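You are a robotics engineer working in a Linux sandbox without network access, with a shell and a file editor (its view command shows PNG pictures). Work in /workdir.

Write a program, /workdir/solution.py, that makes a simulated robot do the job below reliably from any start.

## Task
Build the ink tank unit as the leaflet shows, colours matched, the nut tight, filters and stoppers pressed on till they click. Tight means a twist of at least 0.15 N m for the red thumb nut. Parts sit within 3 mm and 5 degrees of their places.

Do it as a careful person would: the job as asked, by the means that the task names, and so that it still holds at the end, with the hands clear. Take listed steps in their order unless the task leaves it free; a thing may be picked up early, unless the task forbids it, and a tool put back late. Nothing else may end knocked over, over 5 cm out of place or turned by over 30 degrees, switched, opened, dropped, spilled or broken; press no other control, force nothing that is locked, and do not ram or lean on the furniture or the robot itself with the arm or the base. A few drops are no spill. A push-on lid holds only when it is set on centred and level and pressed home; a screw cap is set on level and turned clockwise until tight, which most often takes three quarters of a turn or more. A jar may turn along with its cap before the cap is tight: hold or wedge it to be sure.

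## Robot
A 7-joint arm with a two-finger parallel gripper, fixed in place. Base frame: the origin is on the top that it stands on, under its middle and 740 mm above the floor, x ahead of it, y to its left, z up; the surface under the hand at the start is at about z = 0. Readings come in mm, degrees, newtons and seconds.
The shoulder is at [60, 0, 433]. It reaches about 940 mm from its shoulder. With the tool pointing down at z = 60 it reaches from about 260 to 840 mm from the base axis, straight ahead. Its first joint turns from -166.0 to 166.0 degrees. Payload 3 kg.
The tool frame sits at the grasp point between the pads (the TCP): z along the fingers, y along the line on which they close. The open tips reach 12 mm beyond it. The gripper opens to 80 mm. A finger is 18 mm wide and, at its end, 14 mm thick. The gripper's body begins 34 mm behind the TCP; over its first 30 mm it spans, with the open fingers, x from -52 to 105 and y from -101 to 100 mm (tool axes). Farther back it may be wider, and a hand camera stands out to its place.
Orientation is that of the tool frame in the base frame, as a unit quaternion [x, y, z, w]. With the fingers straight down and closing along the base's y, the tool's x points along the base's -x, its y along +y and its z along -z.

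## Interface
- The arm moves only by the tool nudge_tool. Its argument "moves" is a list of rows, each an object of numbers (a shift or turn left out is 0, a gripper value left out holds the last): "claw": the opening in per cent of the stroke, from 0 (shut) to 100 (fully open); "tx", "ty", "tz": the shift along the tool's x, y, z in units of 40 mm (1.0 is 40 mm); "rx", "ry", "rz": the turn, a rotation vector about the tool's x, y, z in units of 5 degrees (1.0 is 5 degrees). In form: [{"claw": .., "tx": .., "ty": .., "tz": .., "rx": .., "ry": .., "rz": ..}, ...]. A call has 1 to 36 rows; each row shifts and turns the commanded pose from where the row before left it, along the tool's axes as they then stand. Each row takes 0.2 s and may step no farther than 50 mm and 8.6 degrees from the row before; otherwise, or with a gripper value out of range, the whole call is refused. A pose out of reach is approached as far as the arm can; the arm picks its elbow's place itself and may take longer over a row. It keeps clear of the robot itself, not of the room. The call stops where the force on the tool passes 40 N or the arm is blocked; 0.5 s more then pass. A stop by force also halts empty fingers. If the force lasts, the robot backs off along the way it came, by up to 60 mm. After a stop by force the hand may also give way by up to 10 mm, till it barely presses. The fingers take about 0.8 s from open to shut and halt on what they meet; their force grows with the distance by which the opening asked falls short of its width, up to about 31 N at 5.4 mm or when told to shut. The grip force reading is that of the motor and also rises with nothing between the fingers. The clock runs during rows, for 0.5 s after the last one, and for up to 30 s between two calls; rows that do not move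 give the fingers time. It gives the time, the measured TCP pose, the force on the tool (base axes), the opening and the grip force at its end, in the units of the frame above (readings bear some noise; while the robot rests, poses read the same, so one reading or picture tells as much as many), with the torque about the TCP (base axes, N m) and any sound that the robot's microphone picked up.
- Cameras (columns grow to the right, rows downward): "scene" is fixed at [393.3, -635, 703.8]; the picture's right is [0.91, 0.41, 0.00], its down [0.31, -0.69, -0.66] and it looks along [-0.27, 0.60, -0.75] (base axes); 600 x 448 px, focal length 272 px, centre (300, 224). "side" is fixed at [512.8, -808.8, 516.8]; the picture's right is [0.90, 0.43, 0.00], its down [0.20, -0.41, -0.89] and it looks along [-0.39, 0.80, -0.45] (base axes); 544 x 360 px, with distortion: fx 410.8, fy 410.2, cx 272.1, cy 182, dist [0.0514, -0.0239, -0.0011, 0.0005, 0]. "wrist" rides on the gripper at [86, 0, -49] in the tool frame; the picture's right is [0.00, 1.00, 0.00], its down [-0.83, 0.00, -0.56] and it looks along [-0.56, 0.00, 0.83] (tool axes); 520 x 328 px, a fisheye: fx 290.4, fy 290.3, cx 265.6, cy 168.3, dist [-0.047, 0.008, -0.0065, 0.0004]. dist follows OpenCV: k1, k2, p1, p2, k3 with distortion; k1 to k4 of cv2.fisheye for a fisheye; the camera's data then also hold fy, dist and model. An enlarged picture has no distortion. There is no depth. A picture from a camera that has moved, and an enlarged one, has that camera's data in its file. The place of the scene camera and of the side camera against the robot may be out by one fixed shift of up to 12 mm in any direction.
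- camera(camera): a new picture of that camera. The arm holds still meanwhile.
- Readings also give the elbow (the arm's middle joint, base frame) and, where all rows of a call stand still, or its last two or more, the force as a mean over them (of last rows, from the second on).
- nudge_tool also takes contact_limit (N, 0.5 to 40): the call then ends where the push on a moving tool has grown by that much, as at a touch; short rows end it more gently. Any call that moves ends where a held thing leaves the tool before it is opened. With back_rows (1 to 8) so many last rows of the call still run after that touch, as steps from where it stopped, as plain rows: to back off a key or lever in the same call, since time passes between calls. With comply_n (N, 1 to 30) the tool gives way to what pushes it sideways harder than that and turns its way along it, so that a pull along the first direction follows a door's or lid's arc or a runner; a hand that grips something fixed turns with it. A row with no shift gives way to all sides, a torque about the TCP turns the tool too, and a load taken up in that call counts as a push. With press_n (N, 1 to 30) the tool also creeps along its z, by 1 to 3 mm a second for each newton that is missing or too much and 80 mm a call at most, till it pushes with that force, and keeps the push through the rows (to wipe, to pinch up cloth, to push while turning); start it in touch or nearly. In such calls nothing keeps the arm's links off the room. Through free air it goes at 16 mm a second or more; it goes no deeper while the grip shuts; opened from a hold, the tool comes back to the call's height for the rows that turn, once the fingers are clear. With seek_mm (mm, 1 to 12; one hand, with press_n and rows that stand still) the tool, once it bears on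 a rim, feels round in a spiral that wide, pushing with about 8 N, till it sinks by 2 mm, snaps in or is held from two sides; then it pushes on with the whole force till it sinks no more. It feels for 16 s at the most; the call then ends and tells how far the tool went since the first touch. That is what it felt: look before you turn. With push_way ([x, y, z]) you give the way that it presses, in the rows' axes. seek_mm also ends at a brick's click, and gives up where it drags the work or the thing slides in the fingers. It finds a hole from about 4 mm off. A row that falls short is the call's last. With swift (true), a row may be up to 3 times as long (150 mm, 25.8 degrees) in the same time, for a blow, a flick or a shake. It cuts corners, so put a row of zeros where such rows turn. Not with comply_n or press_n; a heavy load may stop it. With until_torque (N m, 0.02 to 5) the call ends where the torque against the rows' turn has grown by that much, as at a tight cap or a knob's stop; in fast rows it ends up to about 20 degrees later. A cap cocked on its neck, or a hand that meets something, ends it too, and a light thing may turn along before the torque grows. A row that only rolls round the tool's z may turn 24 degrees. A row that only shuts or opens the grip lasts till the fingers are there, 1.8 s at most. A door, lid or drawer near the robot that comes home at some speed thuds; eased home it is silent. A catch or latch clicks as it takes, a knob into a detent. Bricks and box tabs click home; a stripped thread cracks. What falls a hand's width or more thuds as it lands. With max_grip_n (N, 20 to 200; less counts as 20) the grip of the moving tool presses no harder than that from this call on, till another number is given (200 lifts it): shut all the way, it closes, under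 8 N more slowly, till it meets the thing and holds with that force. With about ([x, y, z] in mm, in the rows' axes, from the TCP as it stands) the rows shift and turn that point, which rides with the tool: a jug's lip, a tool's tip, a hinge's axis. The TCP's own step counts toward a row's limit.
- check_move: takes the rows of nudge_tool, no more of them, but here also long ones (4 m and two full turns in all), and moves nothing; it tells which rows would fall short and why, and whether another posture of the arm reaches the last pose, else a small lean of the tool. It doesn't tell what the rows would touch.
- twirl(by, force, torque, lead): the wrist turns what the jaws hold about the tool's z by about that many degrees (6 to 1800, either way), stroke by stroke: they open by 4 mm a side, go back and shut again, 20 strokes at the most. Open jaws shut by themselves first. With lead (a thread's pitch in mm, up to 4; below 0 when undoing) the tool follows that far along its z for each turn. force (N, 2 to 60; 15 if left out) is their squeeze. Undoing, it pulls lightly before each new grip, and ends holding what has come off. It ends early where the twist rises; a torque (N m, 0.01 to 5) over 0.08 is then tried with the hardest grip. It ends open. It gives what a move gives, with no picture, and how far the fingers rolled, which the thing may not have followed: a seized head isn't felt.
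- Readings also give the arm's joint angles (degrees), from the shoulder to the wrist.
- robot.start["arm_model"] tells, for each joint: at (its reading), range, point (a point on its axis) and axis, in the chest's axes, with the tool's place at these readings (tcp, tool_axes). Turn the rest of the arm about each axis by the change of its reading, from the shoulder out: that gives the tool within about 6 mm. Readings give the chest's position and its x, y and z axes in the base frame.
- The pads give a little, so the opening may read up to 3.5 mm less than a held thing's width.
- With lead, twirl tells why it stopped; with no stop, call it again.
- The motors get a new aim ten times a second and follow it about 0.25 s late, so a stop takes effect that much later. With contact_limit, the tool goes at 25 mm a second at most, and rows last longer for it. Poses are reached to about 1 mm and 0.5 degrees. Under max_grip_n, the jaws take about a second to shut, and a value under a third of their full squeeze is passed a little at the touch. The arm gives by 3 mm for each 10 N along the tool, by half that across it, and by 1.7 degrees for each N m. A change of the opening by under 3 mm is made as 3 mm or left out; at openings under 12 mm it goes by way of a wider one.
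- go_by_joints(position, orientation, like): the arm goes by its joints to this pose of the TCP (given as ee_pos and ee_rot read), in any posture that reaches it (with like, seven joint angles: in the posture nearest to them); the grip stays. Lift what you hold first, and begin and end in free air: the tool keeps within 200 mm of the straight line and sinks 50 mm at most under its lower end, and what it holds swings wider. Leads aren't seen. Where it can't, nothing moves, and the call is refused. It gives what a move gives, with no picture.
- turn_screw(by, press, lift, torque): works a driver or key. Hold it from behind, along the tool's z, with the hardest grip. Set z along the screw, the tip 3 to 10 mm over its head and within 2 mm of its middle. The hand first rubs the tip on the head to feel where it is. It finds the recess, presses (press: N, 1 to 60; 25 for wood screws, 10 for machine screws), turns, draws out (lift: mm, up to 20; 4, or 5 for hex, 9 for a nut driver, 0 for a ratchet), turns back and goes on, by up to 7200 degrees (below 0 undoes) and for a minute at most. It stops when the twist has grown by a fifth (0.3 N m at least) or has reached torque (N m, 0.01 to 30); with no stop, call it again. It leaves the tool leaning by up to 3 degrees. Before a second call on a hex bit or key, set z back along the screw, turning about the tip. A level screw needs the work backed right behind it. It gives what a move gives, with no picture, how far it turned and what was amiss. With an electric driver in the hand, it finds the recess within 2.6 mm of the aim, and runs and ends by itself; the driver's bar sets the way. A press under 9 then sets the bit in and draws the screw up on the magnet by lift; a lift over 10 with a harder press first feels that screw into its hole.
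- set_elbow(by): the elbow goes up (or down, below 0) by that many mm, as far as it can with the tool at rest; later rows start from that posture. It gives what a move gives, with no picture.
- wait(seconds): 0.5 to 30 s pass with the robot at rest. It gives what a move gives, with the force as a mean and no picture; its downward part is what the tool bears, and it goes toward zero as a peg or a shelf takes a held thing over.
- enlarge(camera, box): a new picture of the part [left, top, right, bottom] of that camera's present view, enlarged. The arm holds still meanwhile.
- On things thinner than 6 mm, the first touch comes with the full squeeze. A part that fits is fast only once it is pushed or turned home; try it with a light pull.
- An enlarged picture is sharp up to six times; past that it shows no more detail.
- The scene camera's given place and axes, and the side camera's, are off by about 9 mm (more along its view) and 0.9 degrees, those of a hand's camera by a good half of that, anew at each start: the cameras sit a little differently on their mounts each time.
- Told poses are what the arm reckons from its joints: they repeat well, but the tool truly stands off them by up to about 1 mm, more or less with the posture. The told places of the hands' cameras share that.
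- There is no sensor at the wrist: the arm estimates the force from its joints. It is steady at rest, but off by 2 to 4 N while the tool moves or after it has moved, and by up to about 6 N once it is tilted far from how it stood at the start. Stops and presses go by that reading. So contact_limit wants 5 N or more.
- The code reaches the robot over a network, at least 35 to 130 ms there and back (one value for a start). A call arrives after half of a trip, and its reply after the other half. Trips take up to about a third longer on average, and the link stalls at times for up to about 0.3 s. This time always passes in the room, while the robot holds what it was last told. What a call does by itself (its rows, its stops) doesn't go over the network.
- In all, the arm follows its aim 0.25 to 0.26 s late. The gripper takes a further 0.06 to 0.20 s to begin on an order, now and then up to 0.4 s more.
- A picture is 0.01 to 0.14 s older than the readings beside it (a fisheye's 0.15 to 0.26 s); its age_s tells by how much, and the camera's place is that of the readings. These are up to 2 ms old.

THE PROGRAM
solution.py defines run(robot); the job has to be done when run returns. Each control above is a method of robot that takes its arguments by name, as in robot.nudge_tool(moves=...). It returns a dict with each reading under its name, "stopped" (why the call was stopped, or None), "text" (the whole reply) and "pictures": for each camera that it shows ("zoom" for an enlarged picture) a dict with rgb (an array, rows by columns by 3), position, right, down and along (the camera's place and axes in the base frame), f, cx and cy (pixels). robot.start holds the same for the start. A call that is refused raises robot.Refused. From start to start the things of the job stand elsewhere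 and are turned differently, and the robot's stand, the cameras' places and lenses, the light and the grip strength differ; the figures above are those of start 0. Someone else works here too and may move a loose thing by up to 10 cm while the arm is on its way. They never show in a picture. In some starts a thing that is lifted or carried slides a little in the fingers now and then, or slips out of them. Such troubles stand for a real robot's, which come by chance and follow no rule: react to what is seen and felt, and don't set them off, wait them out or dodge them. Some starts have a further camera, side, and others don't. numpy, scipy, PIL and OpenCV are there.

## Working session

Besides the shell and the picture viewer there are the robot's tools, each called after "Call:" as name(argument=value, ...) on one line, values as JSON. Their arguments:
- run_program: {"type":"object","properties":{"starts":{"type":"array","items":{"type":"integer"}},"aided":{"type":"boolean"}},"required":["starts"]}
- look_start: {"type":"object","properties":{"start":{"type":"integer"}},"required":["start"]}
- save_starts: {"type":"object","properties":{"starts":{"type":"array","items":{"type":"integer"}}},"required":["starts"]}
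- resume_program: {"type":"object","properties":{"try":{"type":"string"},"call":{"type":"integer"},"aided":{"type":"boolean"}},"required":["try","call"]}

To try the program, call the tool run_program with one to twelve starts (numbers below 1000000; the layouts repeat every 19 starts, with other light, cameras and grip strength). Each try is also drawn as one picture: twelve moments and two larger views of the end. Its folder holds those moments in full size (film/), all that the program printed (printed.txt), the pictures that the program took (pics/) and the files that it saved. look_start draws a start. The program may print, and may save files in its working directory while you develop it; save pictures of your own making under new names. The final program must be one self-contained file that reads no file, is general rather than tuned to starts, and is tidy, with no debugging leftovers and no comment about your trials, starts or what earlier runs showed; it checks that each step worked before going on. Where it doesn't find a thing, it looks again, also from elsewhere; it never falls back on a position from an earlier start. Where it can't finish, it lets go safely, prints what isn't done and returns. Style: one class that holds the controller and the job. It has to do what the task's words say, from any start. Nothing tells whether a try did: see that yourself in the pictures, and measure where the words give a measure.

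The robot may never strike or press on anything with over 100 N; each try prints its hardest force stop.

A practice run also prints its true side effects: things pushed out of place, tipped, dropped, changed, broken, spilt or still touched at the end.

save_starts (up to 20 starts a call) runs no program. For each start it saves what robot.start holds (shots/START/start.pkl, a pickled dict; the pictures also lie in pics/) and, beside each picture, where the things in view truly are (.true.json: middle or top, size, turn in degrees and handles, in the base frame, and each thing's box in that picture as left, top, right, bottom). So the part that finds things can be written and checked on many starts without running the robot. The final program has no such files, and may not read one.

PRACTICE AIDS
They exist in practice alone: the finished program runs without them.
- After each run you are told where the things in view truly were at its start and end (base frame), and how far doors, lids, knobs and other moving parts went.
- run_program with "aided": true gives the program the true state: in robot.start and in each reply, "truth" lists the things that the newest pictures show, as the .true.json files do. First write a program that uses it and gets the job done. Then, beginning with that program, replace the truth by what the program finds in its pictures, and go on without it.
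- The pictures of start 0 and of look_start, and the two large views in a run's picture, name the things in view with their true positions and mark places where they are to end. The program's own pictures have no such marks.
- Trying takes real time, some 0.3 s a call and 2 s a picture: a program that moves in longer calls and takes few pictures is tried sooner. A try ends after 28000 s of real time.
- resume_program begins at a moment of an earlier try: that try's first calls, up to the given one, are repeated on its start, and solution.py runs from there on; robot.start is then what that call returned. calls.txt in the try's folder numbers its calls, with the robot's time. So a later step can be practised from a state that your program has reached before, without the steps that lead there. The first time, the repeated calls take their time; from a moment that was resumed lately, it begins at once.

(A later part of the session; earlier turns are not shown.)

```bash
cd /workdir; cat src/e_sight.py src/f_find.py
```

```text
    # ------------------------------------------------------------------ sight

    def misfit(self):
        """The move, in the tool's frame, from where the hand's camera is said to be to where it was found to be."""
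        return pose(self.camera[:3, 3] + self.mount[:3], self.mount[3:]) @ pose(-self.camera[:3, 3])

    def settle_eye(self, view):
        """Places a view's camera by what is known of its mount."""
        view.eye = view.tool @ self.misfit() @ np.linalg.inv(view.tool) @ view.told
        return view

    @staticmethod
    def middle(thing, frame=None):
        return carry(thing.pose if frame is None else frame, (0, 0, MIDDLE[thing.kind]))

    def riders(self, thing):
        """The parts that move with a thing: for the holder, all that sit in the unit."""
        return [part for part in self.things.values() if thing is self.holder and part.begun and part is not self.held]

    def place(self, thing, frame, doubt=None):
        """Notes where a thing is, and how far out that may be."""
        for part in self.riders(thing):
            part.pose = frame @ np.linalg.inv(thing.pose) @ part.pose
        thing.pose, thing.doubt = frame, thing.doubt if doubt is None else doubt

    def members(self, thing, frame, screens):
        """A thing at a pose and the parts that sit fast on it, each with its offset and the boxes that may hide it."""
        group = [(thing, np.eye(4))] + [(part, np.linalg.inv(thing.pose) @ part.pose) for part in self.riders(thing)]
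        blocks = {part.name: self.solids(part.kind, frame @ offset, min(part.doubt, 2))
                  for part, offset in group if len(group) > 1}
        return [(part, offset, screens + [block for name in blocks if name != part.name for block in blocks[name]])
                for part, offset in group if part is thing or part.seated]

    def contour(self, view, thing, frame, spacing):
        """A thing's whole outline, with that of the parts on it."""
        if self.riders(thing):
            return self.seen_outline(view, self.members(thing, frame, []), frame, spacing)
        return outline(view, thing, frame, spacing)

    @staticmethod
    def seen_outline(view, members, frame, spacing, shift=(0, 0)):
        """The part of some joined things' outline that lies in the picture and behind nothing."""
        found = []
        for thing, offset, screens in members:
            contour = outline(view, thing, frame @ offset, spacing)
            contour.pixels = contour.pixels + shift
            seen = in_picture(view, contour.pixels)
            seen[seen] = ~hidden(view.eye[:3, 3], contour.places[seen], screens + view.hand)
            found.append({key: value[seen] for key, value in vars(contour).items()})
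        return SimpleNamespace(**{key: np.concatenate([part[key] for part in found]) for key in found[0]})

    def fit(self, thing, guess, views, search, spread=None, axes=None, slop=0.5, mount=None):
        """Fits a thing's outline to the edges in the views, starting up to `search` off.

        `spread` tells how far it may shift and turn from the guess along `axes`, and `slop` how far each picture
        may be off. With `mount`, a mean and an information matrix, the camera's mount is fitted as well.
        Gives the pose, the share of the outline that was found, the evidence for it and the new `mount`.
        """
        middle, grain = self.middle(thing, guess), GRAIN[thing.kind]
        members = self.members(thing, guess, self.obstacles(thing, *self.riders(thing)))
        axes = pose(middle) if axes is None else axes
        tilt = 20 if thing.kind in TURNED else 0.1 if thing.kind in ("holder", "leaflet") else 1
        spread = (20, 20, 0.5 if thing is self.holder else 4, tilt, tilt, 20) if spread is None else spread
        shown, scales, shifts = [], [], []
        for view in views:
            scale = view.f / np.linalg.norm(middle - view.eye[:3, 3])
            contour = self.seen_outline(view, members, guess, min(8 / scale, 1.2 * grain))
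            if len(contour.tones) >= 12:
                steps = np.arange(-(2 * search // grain), 2 * search // grain + 1) * grain / 2
                grid = np.array(list(product(steps, steps)))
                agreement = contrasts(view, contour, grid * scale, max(1.2, grain / 2 * scale))
                shown.append(view)
                scales.append(scale)
                shifts.append(grid[np.argmax(agreement - 0.03 * np.linalg.norm(grid, axis=1) / max(search, 1))])
        state = np.concatenate([np.zeros(6), self.mount, np.ravel(shifts)])
        mean = np.zeros(len(state))
        prior = np.diag(np.concatenate([spread, np.ones(6), np.full(2 * len(shown), slop)]) ** -2.0)
        mean[6:12], prior[6:12, 6:12] = (self.mount, 1e12 * np.eye(6)) if mount is None else mount
        frame = guess
        for reach in grain * np.array((1.2, 1.0, 0.8, 0.6, 0.45, 0.3, 0.2, 0.2)):
            normal, pull, hits = prior.copy(), prior @ (mean - state), np.zeros(0)
            for index, (view, scale) in enumerate(zip(shown, scales)):
                own = slice(12 + 2 * index, 14 + 2 * index)
                contour = self.seen_outline(view, members, frame, min(6 / scale, 1.2 * grain), state[own] * scale)
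                if not len(contour.tones):
                    continue
                misses, strengths = edges(view, contour, max(2.0, reach * scale))
                rays = contour.places - view.eye[:3, 3]
                depths = (rays @ view.eye[:3, 2])[:, None]
                sideways = contour.normals @ view.eye[:3, :2].T
                askew = np.sum(sideways * rays, 1, keepdims=True) / depths
                slopes = view.f / depths * (sideways - askew * view.eye[:3, 2])
                rows = np.zeros((len(rays), len(state)))
                rows[:, 0:3] = slopes @ axes[:3, :3]
                rows[:, 3:6] = np.radians(np.cross(contour.places - carry(axes, state[:3]), slopes) @ axes[:3, :3])
                rows[:, 6:9] = -slopes @ view.tool[:3, :3]
                rows[:, 9:12] = -np.radians(np.cross(rays, slopes) @ view.tool[:3, :3])
                rows[:, own] = contour.normals * scale
                weights = strengths / (1 + (misses / max(0.6, reach * scale / 3)) ** 2) / (1 + (0.3 * scale) ** 2)
                normal += rows.T @ (rows * weights[:, None])
                pull += rows.T @ (misses * weights)
                hits = np.append(hits, strengths * np.exp(-0.5 * (misses / max(0.8, 0.12 * grain * scale)) ** 2))
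            state += np.linalg.solve(normal, pull)
            frame = axes @ pose(state[:3], state[3:6]) @ np.linalg.inv(axes) @ guess
            if mount is not None:
                self.mount = state[6:12].copy()
                shown = [self.settle_eye(view) for view in shown]
        if thing.kind in TURNED:
            frame = pose(self.middle(thing, frame) - middle) @ swung(guess, guess[:3, 2], frame[:3, 2], middle)
        share = hits.sum() / (len(hits) + 4) - 0.02 * np.sum((state[12:] / slop) ** 2) / max(2 * len(shown), 1)
        return SimpleNamespace(pose=frame, share=share, evidence=(share - 0.4) * np.sqrt(len(hits)), points=len(hits),
                               views=len(shown), mount=(state[6:12], np.linalg.inv(np.linalg.inv(normal)[6:12, 6:12])))

    @staticmethod
    def attitudes(kind, state, floor):
        """The poses in which a thing may rest on a floor, with its middle over the origin.

        Each rest is a turn, the middle's height and the span of headings that look different.
        """
        lying, step, fallen = (0, 90, 0), YAW_STEP.get(kind, 20), state == FALLEN
        if kind == "nut":
            rests = [((0, 0, 0), 7.5, 1)] + [(lying, 12, 180), ((0, 35, 0), 12, 360)] * fallen
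        elif kind in TURNED:
            rests = [(lying, 8, 360), ((0, 0, 0), MIDDLE[kind], 1),
                     ((0, 180, 0), TURNED[kind][-1][2] - MIDDLE[kind], 1)]
            rests += [((0, slope, 0), 10, 360) for slope in (55, 130)] * fallen
        elif kind == "tank":
            axes = np.array([(0, 1, 0), (0, -1, 0), (1, 0, 0), (-1, 0, 0)])
            rests = [((0, 0, 0), MIDDLE[kind], 360)]
            rests += [(90 * axis, TANK_HALF[abs(axis[0])], 360) for axis in axes] * fallen
            if state == LEANING:
                rests = [(slope * axis, 44, 360) for axis in axes for slope in (25, 45, 65, 115, 135, 155)]
        elif kind == "bar":
            rests = [((0, 0, 0), WOOD_TOP - 1, 180)] + [((0, 0, 0), BAR_HALF[2], 180), ((90, 0, 0), 9, 180)] * fallen
        else:
            rests = [((0, 0, 0), MIDDLE[kind] - floor, 360)]
        return [pose((0, 0, height + floor), (0, 0, yaw)) @ pose(turn=turn) @ pose((0, 0, -MIDDLE[kind]))
                for turn, height, span in rests for yaw in range(0, span, step)]

    def guesses(self, thing, view, near, radius, state):
        """Poses on the floor round a place at which the thing's outline agrees with the view, each with how well."""
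        grain, screens, found = GRAIN[thing.kind], self.obstacles(thing, *self.riders(thing)) + view.hand, []
        eye, size = view.eye[:3, 3], np.array(view.logs.shape[1::-1])
        attitudes = self.attitudes(thing.kind, state, max(near[2], TRAY_FLOOR / 2))
        anchor, shifted = np.array((0, 0, MIDDLE[thing.kind])), thing is self.holder and thing.pose is not None
        if shifted:
            attitudes, radius = [turn for turn in attitudes if turn[:3, 0] @ thing.pose[:3, 0] > 0.7], min(radius, 130)
        elif thing.kind in ANCHOR:
            anchor = np.array(ANCHOR[thing.kind])
        height = carry(attitudes[0], anchor)[2]
        scale = view.f / np.linalg.norm(on_plane(view, view.centre, height) - eye)
        pixels = np.array(list(product(*(np.arange(2, end - 2, max(1.5, grain * scale)) for end in size))))
        logs = view.logs[pixels[:, 1].astype(int), pixels[:, 0].astype(int)]
        likely = toned(logs, thing.colour) > 0.15 if thing.colour in HUES else np.abs(chroma(logs)) < 0.3
        if shifted or thing.kind == "tank" and radius < 50:
            likely[:] = True
        if thing.colour not in HUES and thing.kind != "leaflet" and radius >= 50:
            span, sift, least = {"tank": (50, cv2.MORPH_GRADIENT, 0.3),
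                                 "bar": (24, cv2.MORPH_TOPHAT, 0.2)}.get(thing.kind, (30, cv2.MORPH_BLACKHAT, 0.1))
            relief = cv2.morphologyEx(toned(view.logs, "white"), sift, np.ones((int(scale * span) | 1,) * 2, np.uint8))
            likely &= relief[pixels[:, 1].astype(int), pixels[:, 0].astype(int)] > least
        spots = on_plane(view, pixels, height)
        likely &= np.linalg.norm(spots[:, :2] - near[:2], axis=1) < radius
        likely[likely] = ~hidden(eye, spots[likely], screens)
        pixels, spots = pixels[likely], spots[likely]
        cells = np.round((spots[:, :2] - near[:2]) / (60 * grain ** 0.3)) @ (1, 1000)
        for cell in set(cells):
            some, best = cells == cell, []
            for attitude in attitudes:
                placed = carry(attitude, anchor)
                frame = pose(on_plane(view, pixels[some].mean(axis=0), placed[2]) - placed) @ attitude
                contour = self.contour(view, thing, frame, 2 * grain)
                agreement = contrasts(view, contour, pixels[some] - pixels[some].mean(axis=0),
                                      max(1.2, 0.8 * grain * scale))
                top = np.argmax(agreement)
                best.append((agreement[top], pose(on_plane(view, pixels[some][top], placed[2]) - placed) @ attitude))
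            found += sorted(best, key=lambda guess: -guess[0])[:12]
        return found

    def polished(self, thing, view, guess):
        """A guess, turned and shifted a little on its floor to where it agrees best with the view."""
        middle, grain = self.middle(thing, guess), GRAIN[thing.kind]
        pixel, depth = project(view, middle)
        step = grain / 2 * view.f / depth
        shifts = step * np.array(list(product(range(-6, 7), repeat=2)))
        frames = [pose(middle, (0, 0, yaw)) @ pose(-middle) @ guess
                  for yaw in np.linspace(-1, 1, 5) * YAW_STEP.get(thing.kind, 20)]
        agreement = np.array([contrasts(view, self.contour(view, thing, frame, grain), shifts, max(1.2, step))
                              for frame in frames])
        turn, shift = np.unravel_index(agreement.argmax(), agreement.shape)
        return pose(on_plane(view, pixel + shifts[shift], middle[2]) - middle) @ frames[turn]

    def possible(self, thing, frames):
        """Which poses of a thing are on its seat, or keep out of the stand and of the things whose places are sure."""
        if thing.kind not in ENTRY:
            return [True] * len(frames)
        unsure = [other for other in self.things.values() if other.doubt > (1 if other.colour == "black" else 4)]
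        middle, half = self.solids(thing.kind, np.eye(4))[-1 if thing.kind == "stopper" else 0]
        boxes = self.obstacles(thing, *unsure, *self.trays * (thing.kind == "tank"))
        gaps = box_gaps(np.reshape(frames, (-1, 1, 4, 4)) @ middle, half[None], boxes, 1.0)
        return [gap > -8 or thing.tries > 0 and self.over_seat(thing, frame) is not None
                for gap, frame in zip(gaps, frames)]

    def right_way_round(self, tank, frame, views, slop):
        """Of the fits of a tank's four poses with the same outline, the one that best explains its ports and label."""
        middle = pose((0, 0, MIDDLE["tank"]))
        flips = [frame @ middle @ pose(turn=turn) @ np.linalg.inv(middle) for turn in 180 * np.eye(4, 3)]
        return max((self.fit(tank, flip, views, 3, slop=slop) for flip in flips),
                   key=lambda fit: (fit.share - SEEN) * fit.points)

    def sightings(self, thing, views, near, radius, state=LAID_OUT, tries=9, slop=1.0):
        """Fits of a thing that is sought in the views within a radius of a place on a floor, the best first.

        Where a fallen tank fits only poorly, it is also sought leaning.
        """
        guesses = [(*guess, view) for view in views for guess in self.guesses(thing, view, near, radius, state)]
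        guesses.sort(key=lambda guess: -guess[0])
        tried, fits, size = [], [], 8 * GRAIN[thing.kind]
        for _, guess, view in compress(guesses, self.possible(thing, [guess[1] for guess in guesses])):
            beside = [other for other in tried
                      if np.linalg.norm(self.middle(thing, guess) - self.middle(thing, other)) < size]
            alike = [np.linalg.norm(turn_of(np.linalg.inv(guess) @ other)) < 35 for other in beside]
            if len(tried) < tries and not any(alike) and (len(beside) < 3 or radius < 50):
                tried.append(guess)
                fits.append(self.fit(thing, self.polished(thing, view, guess), views, 5 + 2 * slop, slop=slop))
        if self.riders(thing) or state == LEANING and thing.pose is not None:
            fits.append(self.fit(thing, thing.pose, views, 8, slop=slop))
        if fits and thing.kind == "tank":
            for step in (90, 180):
                fits += [self.fit(thing, frame, views, 5, slop=slop) for frame in spun(best_of(fits).pose, step)]
        if state == LEANING or state == FALLEN and thing.kind in ("tank", "bar") and len(views) > 1:
            spread = (15, 15, 15, 1 if thing.kind == "bar" else 10, 10, 10)
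            for fit in sorted(fits, key=lambda fit: -fit.evidence)[:4]:
                for _ in range(2):
                    fit = self.fit(thing, fit.pose, views, 5, spread, fit.pose @ pose((0, 0, MIDDLE[thing.kind])), slop)
                fit.evidence -= 1.0
                fits.append(fit)
        if state == LEANING and fits:
            fits = [self.right_way_round(thing, best_of(fits).pose, views, slop)]
        if state == FALLEN and thing.kind == "tank" and fits and best_of(fits).share < SEEN + 0.2:
            spot = self.middle(thing, best_of(fits).pose)[:2]
            for floor in {0, near[2]}:
                fits += self.sightings(thing, views, np.append(spot, floor), 45, LEANING, 20, slop)
        for view in views:
            view.blurred.clear()
        fits = compress(fits, self.possible(thing, [fit.pose for fit in fits]))
        return sorted((fit for fit in fits if fit.views), key=lambda fit: -fit.evidence)

    def find_trays(self, views):
        """Finds the trays by laying the plan of their rim over a chart of all thin wooden things in the views."""
        corner, chart = self.holder.pose[:2, 3] - 720, np.zeros((480, 480), np.float32)
        spots = np.dstack([*np.meshgrid(*(corner[:, None] + 3 * np.arange(480))), np.full(chart.shape, RIM_TOP)])
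        for view in views:
            wood = cv2.morphologyEx(toned(view.logs, "wood"), cv2.MORPH_TOPHAT, np.ones((15, 15), np.uint8))
            wood = cv2.dilate(wood.clip(max=0.06), np.ones((3, 3), np.uint8))
            pixels = project(view, spots)[0].astype(np.float32)
            chart = np.maximum(chart, cv2.remap(wood, pixels, None, cv2.INTER_LINEAR))
        rim = (np.array(TRAY_HALF) - TRAY_RIM / 2) * ((1, 1), (1, -1), (-1, -1), (-1, 1))
        scores, yaws, places = 0.0, 0, []
        for yaw in range(180):
            loop = (rim @ pose(turn=(0, 0, yaw))[:2, :2].T / 3 + 72).round().astype(np.int32)
            plan = cv2.polylines(np.zeros((145, 145), np.float32), [loop], True, 1)
            match = cv2.matchTemplate(chart, plan, cv2.TM_CCORR)
            scores, yaws = np.maximum(scores, match), np.where(match > scores, yaw, yaws)
        for tray in self.trays:
            row, column = np.unravel_index(scores.argmax(), scores.shape)
            places.append(spun(pose((*spots[row + 72, column + 72, :2], 0), (0, 0, yaws[row, column])), 180))
            scores[max(row - 70, 0):row + 70, max(column - 70, 0):column + 70] = 0
            tray.pose = None
        pairs = [[best_of(self.fit(tray, frame, views, 3, (5, 5, 0.1, 0.02, 0.02, 2), slop=1.0) for frame in frames)
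                  for tray, frames in zip(self.trays, order)] for order in (places, places[::-1])]
        for tray, fit in zip(self.trays, max(pairs, key=lambda pair: pair[0].evidence + pair[1].evidence)):
            if fit.share < SEEN:
                raise RuntimeError(f"I don't find the {tray.name}")
            self.place(tray, raised(fit.pose, -fit.pose[2, 3]), 1.0)
            if tray.home is None or np.linalg.norm((tray.pose - tray.home)[:3, 3]) > TRAY_PLAY + 10:
                tray.home = tray.pose

    # ------------------------------------------------------------------ finding things

    def go_high(self, azimuth):
        """Takes the hand high over the table, close to the robot. Tells whether it got there."""
        goal = pose(turn=(0, 0, azimuth)) @ hand_pose((380, 0, 390), 0, 14)
        joints, costs = self.postures(goal[None], self.obstacles())
        return costs[0] < np.inf and self.travel(joints[0])

    def mount_by_fingers(self):
        """What a picture of the fingers tells of the camera's mount, or None if they can't be made out."""
        self.set_opening(SIGHT_GAP)
        view = self.look(carry(self.tool, (0, 0, PAD_Z)), 115)
        self.set_opening(80)
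        view.hand = []

        def fit_from(mount, search):
            self.mount = np.array(mount, float)
            return self.fit(SimpleNamespace(kind="fingers", colour=None), view.tool, [self.settle_eye(view)], search,
                            spread=(0.2, 0.1, 0.3, 0.1, 0.1, 0.1), axes=view.tool, slop=0.1,
                            mount=(np.zeros(6), np.diag(np.repeat((8, 0.5), 3) ** -2.0)))

        fits = [fit_from((x, 0, z, 0, 0, 0), 18) for x, z in product(range(-18, 19, 3), range(-24, 25, 8))]
        best = best_of(fit_from(fit.mount[0], 3) for fit in sorted(fits, key=lambda fit: -fit.evidence)[:8])
        self.mount = best.mount[0] * (best.share > SEEN)
        return best.mount if best.share > SEEN else None

    def get_bearings(self):
        """Finds the holder and the leaflet, and learns from close looks at the holder how the camera is mounted."""
        holder, first, views, mount = self.holder, heading(self.tool[:3, 3]), [], None
        for azimuth in [first] + sorted(range(-140, 141, 35), key=lambda angle: abs(angle) + 0.5 * abs(angle - first)):
            if not (self.go_high(azimuth) and (mount := mount or self.mount_by_fingers())):
                continue
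            views.append(self.look(carry(self.tool @ self.camera, (0, 0, 500)), 2000))
            if holder.pose is None:
                self.take_best(holder, self.sightings(holder, views[-1:], np.zeros(3), 1000, tries=3))
            if holder.pose is not None and len(views) > 2:
                self.take_best(self.leaflet, self.sightings(self.leaflet, views, holder.pose[:3, 3], 350, tries=4))
            if self.leaflet.pose is not None:
                break
        else:
            raise RuntimeError("I don't find the holder and the leaflet")
        views = []
        for distance, slant in ((330, 20), (300, 34), (300, 34), (260, 44), (240, 24)):
            if self.face(self.middle(holder), distance, [(slant, 0)], views, [holder], holder.pose[:3, 1]):
                views.append(self.look(self.middle(holder), 270))
                level = raised(holder.pose, TABLE - holder.pose[2, 3])
                fit = self.fit(holder, level, views, 8, slop=0.5, mount=mount)
                if fit.share > SEEN:
                    self.place(holder, fit.pose, 0.5)
                else:
                    self.mount = mount[0]
                    views = [self.settle_eye(view) for view in views[:-1]]

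    def take_best(self, thing, fits):
        """Notes the best of the fits as the thing's rough place, if it is good enough."""
        if fits and fits[0].share > SEEN:
            self.place(thing, fits[0].pose, 4.0)

    def sweep(self, spots, towards=None):
        """Pictures from above of wide patches of the table."""
        return [self.look(spot, 430) for spot in spots if self.face(spot, 430, [(20, 0), (5, 0)], towards=towards)]

    def sweep_table(self, towards=None):
        patches = ((-400, -170), (-400, 90), (-130, 130), (-130, -170), (130, -170), (130, 130), (400, 90), (400, -170))
        return self.sweep(carry(self.holder.pose, [(x, y, 10) for x, y in patches]), towards)

    def survey(self):
        """Finds roughly where all the parts lie, and what ground they lie on."""
        views, doubtful = self.sweep_table(), []
        self.find_trays(views)
        for thing in self.things.values():
            if thing.pose is None:
                tries = 45 if thing.colour == "black" else 12
                fits = self.sightings(thing, views, self.holder.pose[:3, 3], 750, tries=tries)
                if fits and fits[0].share > SEEN + 0.12 and fits[0].evidence > 3:
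                    self.place(thing, fits[0].pose, 4.0)
                else:
                    doubtful.append((thing, fits))
        for thing, fits in doubtful:
            if not self.follow_up(thing, fits, []):
                self.search(thing, self.holder.pose[:3, 3])
        places = [self.middle(thing) for thing in self.things.values()]
        places += list(corners(self.floors()[1:]))
        places += list(carry(self.leaflet.pose, [(side * LEAFLET_WIDTH / 2, 0, 0) for side in (-1, 1)]))
        self.known_ground = cv2.convexHull(np.array(places, np.float32)[:, :2].copy())
        self.holder.home = self.holder.pose

    def rested(self, thing, frame):
        """A fitted pose, set down on the floor that it nearly touches; a turned part's y axis is made level."""
        middle, least = self.middle(thing, frame), {"bar": 0.025, "tank": 0.05}.get(thing.kind, 0.1)
        if thing.kind in TURNED and abs(frame[2, 2]) < 0.98:
            slope = np.degrees(np.arccos(np.clip(frame[2, 2], -1, 1)))
            frame = (pose(middle, (0, 0, heading(frame[:3, 2]))) @ pose(turn=(0, slope, 0))
                     @ pose((0, 0, -MIDDLE[thing.kind])))
        frame = swung(frame, frame[:3, :3] @ np.where(np.abs(frame[2, :3]) > least, frame[2, :3], 0), (0, 0, 1), middle)
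        lowest = corners(self.solids(thing.kind, frame))[:, 2].min()
        return raised(frame, self.floor_at(middle) - lowest) if lowest < self.floor_at(middle) + 3 else frame

    def settled(self, thing, frame, views, search=3):
        """Fits a thing anew as it rests, free only to shift and turn on the floor."""
        return self.fit(thing, self.rested(thing, frame), views, search, spread=(5, 5, 0.02, 0.02, 0.02, 10))

    def examine(self, thing):
        """Looks closely, from two sides, for a thing where it is thought to be. Tells whether it is there."""
        (distance, span), near, views = CLOSE_UP[thing.kind], self.middle(thing), []
        lowest = corners(self.solids(thing.kind, thing.pose))[:, 2].min()
        ground = np.append(near[:2], lowest if lowest > WOOD_TOP + 5 else 0)
        for _ in range(3):
            if not self.face(near, distance, [(34, 0), (14, 20), (20, 0)], views, [thing, *self.riders(thing)]):
                break
            views.append(self.look(near, span))
            if len(views) > 1:
                fits = self.sightings(thing, views, ground, 60 if thing is self.holder else 25, FALLEN, slop=0.6)
                if fits and fits[0].share > SEEN + 0.2 * (thing.kind == "bar") and fits[0].views > 1:
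                    self.place(thing, self.settled(thing, fits[0].pose, views).pose, 0.5)
                    self.watch_trays(views)
                    return True
                if not fits or fits[0].share < SEEN - 0.15:
                    break
        thing.doubt = 5.0
        return False

    def follow_up(self, thing, fits, empty):
        """Examines the best of the fits, but for the places that proved empty. Tells whether it found the thing."""
        count, before = len(empty), thing.pose
        for fit in fits:
            spot = self.middle(thing, fit.pose)
            fresh = all(np.linalg.norm(spot - other) > 20 for other in empty)
            if fresh and fit.share > SEEN - 0.12 and len(empty) < count + 3:
                self.place(thing, fit.pose, 5.0)
                if self.examine(thing):
                    return True
                empty.append(spot)
        self.place(thing, before)
        return False

    def search(self, thing, near):
        """Finds a thing round about a place, else anywhere on the table or on the unit."""
        ground, tries = np.append(near[:2], 0), 45 if thing.colour == "black" else 15
        tops = [np.append(self.holder.pose[:2, 3], top)
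                for top in (BAY_RIM, BAY_FLOOR + TANK_HEIGHT + 3) if thing is not self.holder]
        for rounds in (((False, 0), (False, 120), (True, 240)), ((True, 0), (True, 120))):
            empty = []
            for wide, towards in rounds:
                towards = pose(turn=(0, 0, towards))[:3, 0]
                views = self.sweep_table(towards) if wide else self.sweep([ground], towards)
                fits = self.sightings(thing, views, ground, 1000, FALLEN, tries=tries)
                fits += [fit for top in tops for fit in self.sightings(thing, views, top, 120, FALLEN, tries=4)]
                if self.follow_up(thing, sorted(fits, key=lambda fit: -fit.evidence), empty):
                    return
        raise RuntimeError(f"I don't find the {thing.name}")

    def locate(self, thing):
        """Finds a thing exactly: where it was last seen, or else wherever it has got to."""
        if not self.examine(thing):
            self.search(thing, self.middle(thing))

    def watch_trays(self, views):
        """Renews where the trays stand from close views, and finds them anew if one has gone from its place."""
        for tray in self.trays:
            fit = self.fit(tray, tray.pose, views, 5, (2, 2, 0.1, 0.02, 0.02, 0.3))
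            if fit.share > SEEN + 0.1:
                self.place(tray, raised(fit.pose, -fit.pose[2, 3]))
            elif fit.evidence < -2.5:
                self.find_trays(self.sweep_table())
                return

    def watch_tanks(self, near):
        """Follows up any loose tank near a place that no longer stands where it stood."""
        loose = [thing for thing in self.things.values() if thing.kind == "tank" and not thing.seated
                 and thing.pose is not None and 1 < np.linalg.norm(self.middle(thing) - near) < 280]
        view = self.look(near, 2000) if loose else None
        for thing in loose:
            fit = self.fit(thing, thing.pose, [view], 5, slop=1.0)
            if fit.views and fit.evidence < -0.5:
                self.locate(thing)
```

```bash
cd /workdir; cat src/g_plan.py
```

```text
    # ------------------------------------------------------------------ planning

    def ways_down(self, tools, boxes, opening, rise, closed=None, load=(), spare=0.0, back=raised):
        """For tool poses that are come at from `rise` above or behind: the joints there and a cost (inf: barred)."""
        joints, costs = np.zeros((len(tools), 7)), np.full(len(tools), np.inf)
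        gaps = np.where(self.clearance(tools, self.floors(), opening, closed, most=1.0) > 0, 8.0, 0.0)
        for lift in [height for height in (0, 4, 10, 20, 40, 70) if height < rise] + [rise]:
            free = gaps > 0
            gaps[free] = np.minimum(gaps[free], self.clearance(
                back(tools[free], lift), boxes, opening, None if lift else closed, load, most=8.0) - spare)
        free = np.flatnonzero(gaps > 0)
        if len(free):
            joints[free], costs[free] = self.postures(tools[free], boxes, back(tools[free], rise))
            costs[free] += 6 / (gaps[free] + 1)
        return joints, costs

    def holds(self, kind, frame):
        """How the pads may close on a thing.

        Each hold has the direction, the thing's width that way, good places for the pads' middle,
        points of which they must cover one, and a cost.
        """
        if kind == "holder":
            width, heights = NUT_HANDLE if self.things["thumb nut"].begun else STUD_HANDLE
            walls = [(side * x, y, BAY_RIM + 1.5) for x in WALL_X for y in (6, 13) for side in (1, -1)]
            return [(frame[:3, 0], 3.5, walls, np.subtract(walls, (0, 0, 3)), 0)] + [
                (turn[:3, 1], width, on_axis(heights), on_axis((97, 103)), 4) for turn in spun(frame, 15)[:12]]
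        if kind in ("tray", "rack"):
            shares = np.linspace(-0.8, 0.8, 9)
            rims = [np.array([np.insert([share, 1], axis, side) for side in (-1, 1) for share in shares])
                    * (*np.subtract(TRAY_HALF, TRAY_RIM / 2), RIM_TOP + 1) for axis in (0, 1)]
            return [(frame[:3, axis], TRAY_RIM, rim, rim, 0) for axis, rim in enumerate(rims)]
        along = on_axis(GRIP_AT[kind])
        if kind == "tank":
            core = list(product((-12, 0, 12), (-17, -8, 0, 8, 17), range(11, 72, 5)))
            return [(frame[:3, axis], 2 * TANK_HALF[axis], along, core, 0) for axis in (1, 0)]
        if kind == "bar":
            return [(frame[:3, axis], 2 * BAR_HALF[axis], along, list(product((-9, 0, 9), (-2, 2), (-2, 2))), 0)
                    for axis in (1, 2)]
        (radius, foot, top, _, _), length = max(TURNED[kind]), TURNED[kind][-1][2]
        widest, ends = on_axis(np.linspace(foot + 1.5, top - 1.5, 6)), ring(min(TURNED[kind])[0] - 1.2, length / 2)
        if abs(frame[2, 2]) > 0.8:
            return [(turn[:3, 1], 2 * radius, along, widest, 0) for turn in spun(frame, 15)[:12]]
        return [(frame[:3, 1], 2 * radius, along, widest, 0),
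                (frame[:3, 2], length, [(0, y, length / 2) for y in (0, -4, 4)], ends, 3)]

    def grasps(self, kind, frame, awkward=0):
        """Ways to take a part at a pose: the tool's pose, the part's pose in the shut hand, widths and a cost.

        The pads may meet it askew or rolled; as they shut they square it up, unless it is a turned part that lies.
        Awkward grasps go farther in that, and the most awkward ones take it anywhere, even with the pads' edges.
        """
        floor, rolls = self.floor_at(frame[:3, 3]), (0, -10, 10, -20, 20)
        lying = bool(kind in TURNED and abs(frame[2, 2]) <= 0.8)
        if awkward:
            skews = list(product(range(-44, 45, 11) if lying else (0, -10, 10), rolls))
        else:
            skews = [(0, roll) for roll in rolls[:5 if kind == "bar" else 3 if lying else 1]]
            skews += [(-18, 0), (18, 0)] * lying
        found = []
        for normal, width, places, spots, penalty in self.holds(kind, frame):
            if abs(normal[2]) > 0.4:
                continue
            places = carry(frame, places)
            if awkward > 1:
                start, step = (carry(frame, (0, 0, 45)), 10) if kind == "tank" else (places[0], 4)
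                places = [start + step * (way * unit(np.cross(normal, (0, 0, 1))) + (0, 0, up))
                          for way in (0, -1, 1, -2, 2, -3, 3) for up in range(3 + (kind == "tank"))]
            for side, pitch, (skew, roll) in product((90, -90), PITCHES, skews):
                hand = hand_pose((0, 0, 0), heading(normal) + side + skew, pitch, roll)
                span = width + 0.2 * (abs(skew) + abs(roll) * (kind not in TURNED))
                lowest = carry(hand, corners(self.hand_boxes(span + SLACK)[-6:]))[:, 2].min()
                closing = normal if lying else hand[:3, 1] * np.sign(hand[:3, 1] @ normal)
                square = swung(np.eye(4), normal, closing, (0, 0, 0))
                for rank, place in enumerate(places):
                    tool = hand.copy()
                    tool[:3, 3], square[:3, 3] = place - PAD_Z * hand[:3, 2], place - square[:3, :3] @ place
                    rise = max(0.0, floor + 1.0 - lowest - tool[2, 3])
                    tool[2, 3] += rise
                    grip = np.linalg.solve(tool, square @ frame)
                    if kind in ("nut", "bar") and grip[2, 2] > 0:
                        grip = grip @ pose((0, 0, 2 * MIDDLE[kind]), (180, 0, 0))
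                    bites = np.min(PAD_HALF - np.abs(carry(grip, spots) - (0, 0, PAD_Z))[:, ::2], axis=1)
                    bite = np.sort(bites)[-1 - min(abs(skew) // 11, 3) * lying]
                    if bite > (1.5 if awkward > 1 else 2.5):
                        cost = (penalty + rank / len(places) + abs(pitch) / 25 + abs(skew) / 5 + abs(roll) / 3
                                + rise / 8 + 20 / bite ** 2)
                        found.append(SimpleNamespace(tool=tool, grip=grip, width=width, span=span,
                                                     opening=span + SLACK, cost=cost))
        return [self.snug(kind, grasp) for grasp in found] if awkward > 1 and lying else found

    @staticmethod
    def snug(kind, grasp):
        """A grasp of a turned part, with the fingers opened only just round what lies between them."""
        skin = carry(grasp.grip, skin_of(kind))
        between = skin[(np.abs(skin[:, 0]) < PAD_HALF[0] + 1.5) & (skin[:, 2] < FINGER_TIP + 1.5), 1]
        centring = pose((0, (between.min() + between.max()) / 2, 0))
        grasp.tool, grasp.grip = grasp.tool @ centring, np.linalg.solve(centring, grasp.grip)
        grasp.span = np.ceil(np.ptp(between))
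        grasp.opening = grasp.span + 3
        return grasp

    def takes(self, thing, grasps):
        """Those of the grasps that the arm can make, cheapest first."""
        boxes, own = self.obstacles(thing), self.solids(thing.kind, thing.pose)
        if thing is self.holder:
            del own[1]  # the bays, which the fingers may enter
        for opening, width in {(grasp.opening, grasp.width) for grasp in grasps}:
            alike = [grasp for grasp in grasps if (grasp.opening, grasp.width) == (opening, width)]
            tools = np.array([grasp.tool for grasp in alike])
            joints, costs = self.ways_down(tools, boxes, opening, APPROACH, closed=width)
            barred = costs == np.inf
            joints[barred], costs[barred] = self.ways_down(tools[barred], boxes, opening, APPROACH, closed=width,
                                                           back=backed)
            costs[self.clearance(tools, own, opening, most=2.0) < 0.8] = np.inf
            for grasp, above, cost, slanting in zip(alike, joints, costs, barred):
                repeats = sum(np.abs(grasp.tool[:3, :3] - tool[:3, :3]).max() < 0.2 for tool in thing.failed)
                grasp.joints, grasp.cost = above, grasp.cost + cost + 5 * repeats + 3 * slanting
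                grasp.start = (backed if slanting else raised)(grasp.tool, APPROACH) if cost < np.inf else None
        return self.distinct(thing, [grasp for grasp in grasps if grasp.cost < np.inf])

    @staticmethod
    def distinct(thing, grasps):
        """The grasps, cheapest first, and only one of those that hold the part alike."""
        found = {}
        for grasp in sorted(grasps, key=lambda grasp: grasp.cost):
            key = grasp.grip[:3, 2 * (thing.kind in TURNED):] * (20, 20, 20, 1)[2 * (thing.kind in TURNED):]
            found.setdefault(tuple(np.round(key).astype(int).ravel()), grasp)
        return list(found.values())

    def seat(self, thing):
        """The pose that a part has in the finished unit."""
        top = BAY_FLOOR + TANK_HEIGHT
        if thing.kind in PORT_Y:
            sunk = TANK_HEIGHT + PORT_HEIGHT - ENTRY[thing.kind]
            return self.things[f"{thing.colour} tank"].pose @ pose((0, PORT_Y[thing.kind], sunk))
        return self.holder.pose @ pose({"tank": (BAY_X.get(thing.colour, 0), 0, BAY_FLOOR),
                                        "bar": (0, 0, top + BAR_HALF[2]),
                                        "nut": (0, 0, top + 2 * BAR_HALF[2])}[thing.kind])

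    @staticmethod
    def fit_grip(kind, grip):
        """Whether a part that lies so in the hand can be set in. A bar tilted up to the camera hides the unit."""
        if kind == "bar":
            return abs(grip[1, 1]) > 0.99 and lean_of(grip) < 25 and grip[0, 2] > -0.11
        if kind == "tank":
            return abs(grip[1, 1]) > 0.99 and lean_of(grip) < 47
        return abs(grip[1, 2]) < 0.1 and lean_of(grip) < (3 if kind == "nut" else 55)

    def twirl_costs(self, joints):
        """Costs of postures for turning the nut, which rolls the fifth and the last joint forward."""
        return np.abs(joints[:, 6] - self.limits[6].mean() + 70) / 20 + np.maximum(joints[:, 4] - 60, 0) / 5

    def setting(self, thing, grip, width, spare=0.4):
        """The cheapest way to set a part, held so, into the unit: its turn on its seat, the joints above and a cost."""
        spins = spun(np.eye(4), {"tank": 360, "bar": 180, "nut": 20}.get(thing.kind, 10))
        joints, costs = self.ways_down(self.seat(thing) @ spins @ np.linalg.inv(grip), self.obstacles(thing),
                                       width + RELEASE, HOVER[thing.kind], closed=width - 2, spare=spare)
        if thing.kind == "nut":
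            costs += self.twirl_costs(joints)
        return SimpleNamespace(spin=spins[costs.argmin()], joints=joints[costs.argmin()], cost=costs.min())

    def direct_take(self, thing):
        """The best grasp with which the part can go straight into the unit, or None."""
        best, least, floor = None, np.inf, np.inf
        grasps = [grasp for grasp in self.grasps(thing.kind, thing.pose) if self.fit_grip(thing.kind, grasp.grip)]
        for take in self.takes(thing, grasps)[:40]:
            if take.cost + min(floor, 8) - 2 < least:
                cost = self.setting(thing, take.grip, take.width).cost
                floor = min(floor, cost)
                if take.cost + cost < least:
                    best, least = take, take.cost + cost
        return best

    def free_spots(self, thing):
        """Clear places on the table or in a tray, between the things that were found there."""
        radius = {"bar": 105, "tank": 42}.get(thing.kind, 32)
        grid = carry(self.holder.pose, list(product(range(-520, 521, 40), range(-280, 281, 40), [0])))
        spots = grid[[cv2.pointPolygonTest(self.known_ground, (x, y), True) > 25 for x, y, _ in grid]]
        frames = np.array([[pose(spot + (0, 0, 61))] for spot in spots])
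        boxes = self.obstacles(thing) + self.solids("holder", self.holder.home)
        gaps = box_gaps(frames, np.array([(radius, radius, 60.0)]), boxes, most=50.0)
        chosen = []
        for index in np.argsort(np.linalg.norm(spots - self.middle(thing), axis=1) / 20 - gaps):
            apart = all(np.linalg.norm(spots[index] - spot) > 70 for spot in chosen)
            if apart and gaps[index] > -70 * (thing.kind == "bar"):
                chosen.append(spots[index])
        if not chosen:
            raise RuntimeError(f"I find no clear place for the {thing.name}")
        return chosen[:12]

    def resting_poses(self, thing):
        """Sets of poses on clear places for a part, the best set first: upright, lying if it rolls, and as it lay.

        Each pose has a cost, which is low where the part can be taken so as to set it in, or else to stand it up.
        """
        spots, boxes, up = self.free_spots(thing), self.obstacles(thing), np.abs(thing.pose[2, :3]).argmax()
        flat = swung(thing.pose, thing.pose[:3, up] * thing.pose[2, up], (0, 0, 1), (0, 0, 0))
        for attitude in [np.eye(4)] + [pose(turn=(0, 90, 0))] * (thing.kind in TURNED) + [flat]:
            frame = pose(-self.middle(thing, attitude)) @ attitude
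            frame = raised(frame, -corners(self.solids(thing.kind, frame))[:, 2].min())
            goals = np.array([turn @ frame for spot in spots
                              for turn in spun(pose((*spot[:2], self.floor_at(spot))), 20)])
            grasps = [grasp for grasp in self.grasps(thing.kind, goals[0]) if lean_of(grasp.grip) < 55]
            grasps = [grasp for grasp in self.distinct(thing, grasps)
                      if self.clearance(grasp.tool, self.floors(), grasp.opening, most=1.0)[0] > 0]
            fit = [grasp for grasp in grasps if self.fit_grip(thing.kind, grasp.grip)]
            good = (grasp for grasp in fit[:20] if self.setting(thing, grasp.grip, grasp.width).cost < np.inf)
            costs = np.full(len(goals), 30.0)
            for grasp in list(islice(good, 3)) or (fit + grasps)[:1]:
                tools = goals @ np.linalg.inv(goals[0]) @ grasp.tool
                costs = np.minimum(costs, self.ways_down(tools, boxes, grasp.opening, APPROACH)[1])
            yield goals, costs + np.linalg.norm(goals[:, :2, 3] - self.middle(thing)[:2], axis=1) / 150

    def laying(self, thing, grip, width, goals, costs):
        """The cheapest way to put a part, held so, down at one of the goals: the tool's pose, the joints above, a cost.

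        Where the hand needs the room, the part is let go a little tilted, or just off the floor if it is to lie.
        """
        if thing.kind in TURNED:
            grip = grip @ pose(turn=(0, 0, heading(grip[2])))
        load, boxes, lying = self.solids(thing.kind, grip, 3.0), self.obstacles(thing), bool(abs(goals[0][2, 2]) < 0.9)
        fingers = [(frame, half + 0.5) for frame, half in self.hand_boxes(width + SLACK)[-6:]]
        outermost = corners(self.solids(thing.kind, grip) + fingers * lying).T
        floors = goals[:, 2, 3] + (goals[:, 2, :3] @ corners(self.solids(thing.kind, np.eye(4))).T).min(axis=1)
        tilts = (6, 9, 12, 15) + (22, 30) * lying
        for limit, tilt in product((25, np.inf), [0] + [way * tilt for tilt in tilts for way in (1, -1)]):
            tools = goals @ np.linalg.inv(grip) @ pose(turn=(0, tilt, 0))
            tools[:, 2, 3] = floors - (tools[:, 2, :3] @ outermost).min(axis=1)
            some = np.flatnonzero((tools[:, 2, 2] < -0.55) & (costs < limit))
            joints, extra = self.ways_down(tools[some], boxes, width + SLACK, APPROACH, load=load)
            extra += costs[some] + abs(tilt) / 2
            if extra.min(initial=np.inf) < np.inf:
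                best = extra.argmin()
                return SimpleNamespace(tool=tools[some[best]], joints=joints[best], cost=extra[best])
        return None

    def roundabout_take(self, thing, awkward):
        """A grasp with which the part can be put down again so that it is better to take, or None."""
        takes, best, least = {}, None, np.inf
        for take in self.takes(thing, self.grasps(thing.kind, thing.pose, awkward)):
            takes.setdefault(tuple(np.round(20 * take.grip[:3, 2]).astype(int)), take)
        for goals, costs in self.resting_poses(thing) if takes else []:
            for take in takes.values():
                laying = take.cost + 6 < least and self.laying(thing, take.grip, take.width, goals, costs)
                if laying and take.cost + laying.cost < least:
                    best, least = take, take.cost + laying.cost
            if best:
                break
        return best

    def cargo(self, carrier):
        """The parts that lie on a tray or sit in the unit."""
        return self.riders(carrier) + [part for part in self.things.values() if carrier.colour == "wood"
                                       and part.kind in ENTRY and on_tray(carrier.pose, self.middle(part))]

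    def ease(self, thing, awkward=2):
        """A measure of how many ways there are to take a part, and how good they are."""
        return sum(take.cost ** -2 for take in self.takes(thing, self.grasps(thing.kind, thing.pose, awkward)))

    def dragging(self, bar):
        """The best way to drag the bar, under the edge of the shut fingers, towards where it can be taken, or None.

        A toppled bar is dragged crosswise from near its leading edge, which tips it back.
        """
        start, boxes, tipping, plans = bar.pose, self.obstacles(bar), toppled(bar, bar.pose), []
        crosswise = spun(pose(turn=(0, 0, heading(start[:3, 0]) + 90)), 180 if tipping else 30)
        hands = np.array([turn @ hand_pose((0, 0, 0), 0, pitch) @ pose((np.sign(pitch) * PAD_HALF[0], 0, -FINGER_TIP))
                          for turn in crosswise for pitch in PITCHES if abs(pitch) > 20 * tipping])
        for way in crosswise[:, :3, 0]:
            steps, promise = np.array([pose(far * way) for far in range(0, 121, 5)]), 0.0
            last = last_of(self.clear_steps(bar, steps, 2.0))
            for index in [] if tipping else range(last, 1, -6):
                bar.pose = steps[index] @ start
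                promise = max(promise, self.ease(bar, 0) / index)
            bar.pose, shift = start, steps[4 if tipping else min(last, 10)]
            if promise or tipping and last > 1:
                tools = pose(start[:3, 3] + (0, 0, BAR_HALF[2 - tipping]) + 2 * tipping * way) @ hands
                joints, costs = self.ways_down(tools, boxes, 0, APPROACH)
                costs += self.ways_down(shift @ tools, boxes, 0, APPROACH)[1] - 3 * np.log(promise or 1)
                plans += [SimpleNamespace(tool=tools[index], joints=joints[index], shift=shift, cost=costs[index])
                          for index in np.flatnonzero(costs < np.inf)]
        return min(plans, key=lambda plan: plan.cost, default=None)

    def tray_shifts(self, thing):
        """Small shifts of a tray that would give the hand more room at a part on it or beside it, the best first."""
        found, start, least = [], thing.pose, 2 * self.ease(thing)
        for tray, turn in product(self.trays, spun(np.eye(4), 30)):
            before, cargo = tray.pose, self.cargo(tray)
            way = tray.home[:3, 3] + TRAY_PLAY * turn[:3, 0] - before[:3, 3]
            steps = np.array([pose(share * way) for share in np.linspace(0, 1, 21)])
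            shift = steps[last_of(self.clear_steps(tray, steps))]
            if on_tray(before, self.middle(thing), 40) and np.linalg.norm(shift[:3, 3]) > 15:
                tray.pose, thing.pose = shift @ before, shift @ start if any(part is thing for part in cargo) else start
                found.append((self.ease(thing), tray, shift[:3, 3]))
                tray.pose, thing.pose = before, start
        return [option[1:] for option in sorted(found, key=lambda option: -option[0]) if option[0] > least]

    def clear_steps(self, thing, steps, graze=4.0):
        """After which of some moves, the first of them none, a thing is clear of those round it, but for a graze."""
        frames, halves = (np.array(column) for column in zip(*self.solids(thing.kind, thing.pose)[:4]))
        gaps = box_gaps(steps[:, None] @ frames, halves, self.obstacles(thing, *self.cargo(thing)))
        return gaps > min(gaps[0], 0) - graze

    def way_up(self):
        """Tool poses that take the hand and its load up from where they are, round anything that overhangs them."""
        boxes, load, plans = self.obstacles(), self.load(), []
        least = min(self.clearance(self.tool, boxes, self.gap, load=load)[0] - 0.5, 2.0)
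        for lift, far, angle in [(16, 0, 0)] + list(product((16, 2), (15, 25, 50, 75, 110), range(0, 360, 30))):
            aside = pose(turn=(0, 0, angle))[:3, 0] * far + (0, 0, 16)
            shifts = np.vstack([np.linspace((0, 0, lift), aside, 8), np.linspace(aside, aside + (0, 0, 110), 12)])
            tools = np.array([pose(shift) for shift in shifts]) @ self.tool
            gap = self.clearance(tools, boxes, self.gap, load=load).min()
            if any(gap <= plan[0] for plan in plans):
                continue
            stations = [pose(shift) @ self.tool
                        for shift in [(0, 0, lift), aside] * (far > 0) + [aside + (0, 0, APPROACH - 16)]]
            rows = [row for start, end in zip([self.tool] + stations, stations)
                    for row in self.rows(end, 10.0, start=start)]
            if "fall short" not in self.robot.check_move(moves=rows)["text"]:
                plans.append((gap, stations))
                if gap > least:
                    break
        return plans[-1][1] if plans else []
```

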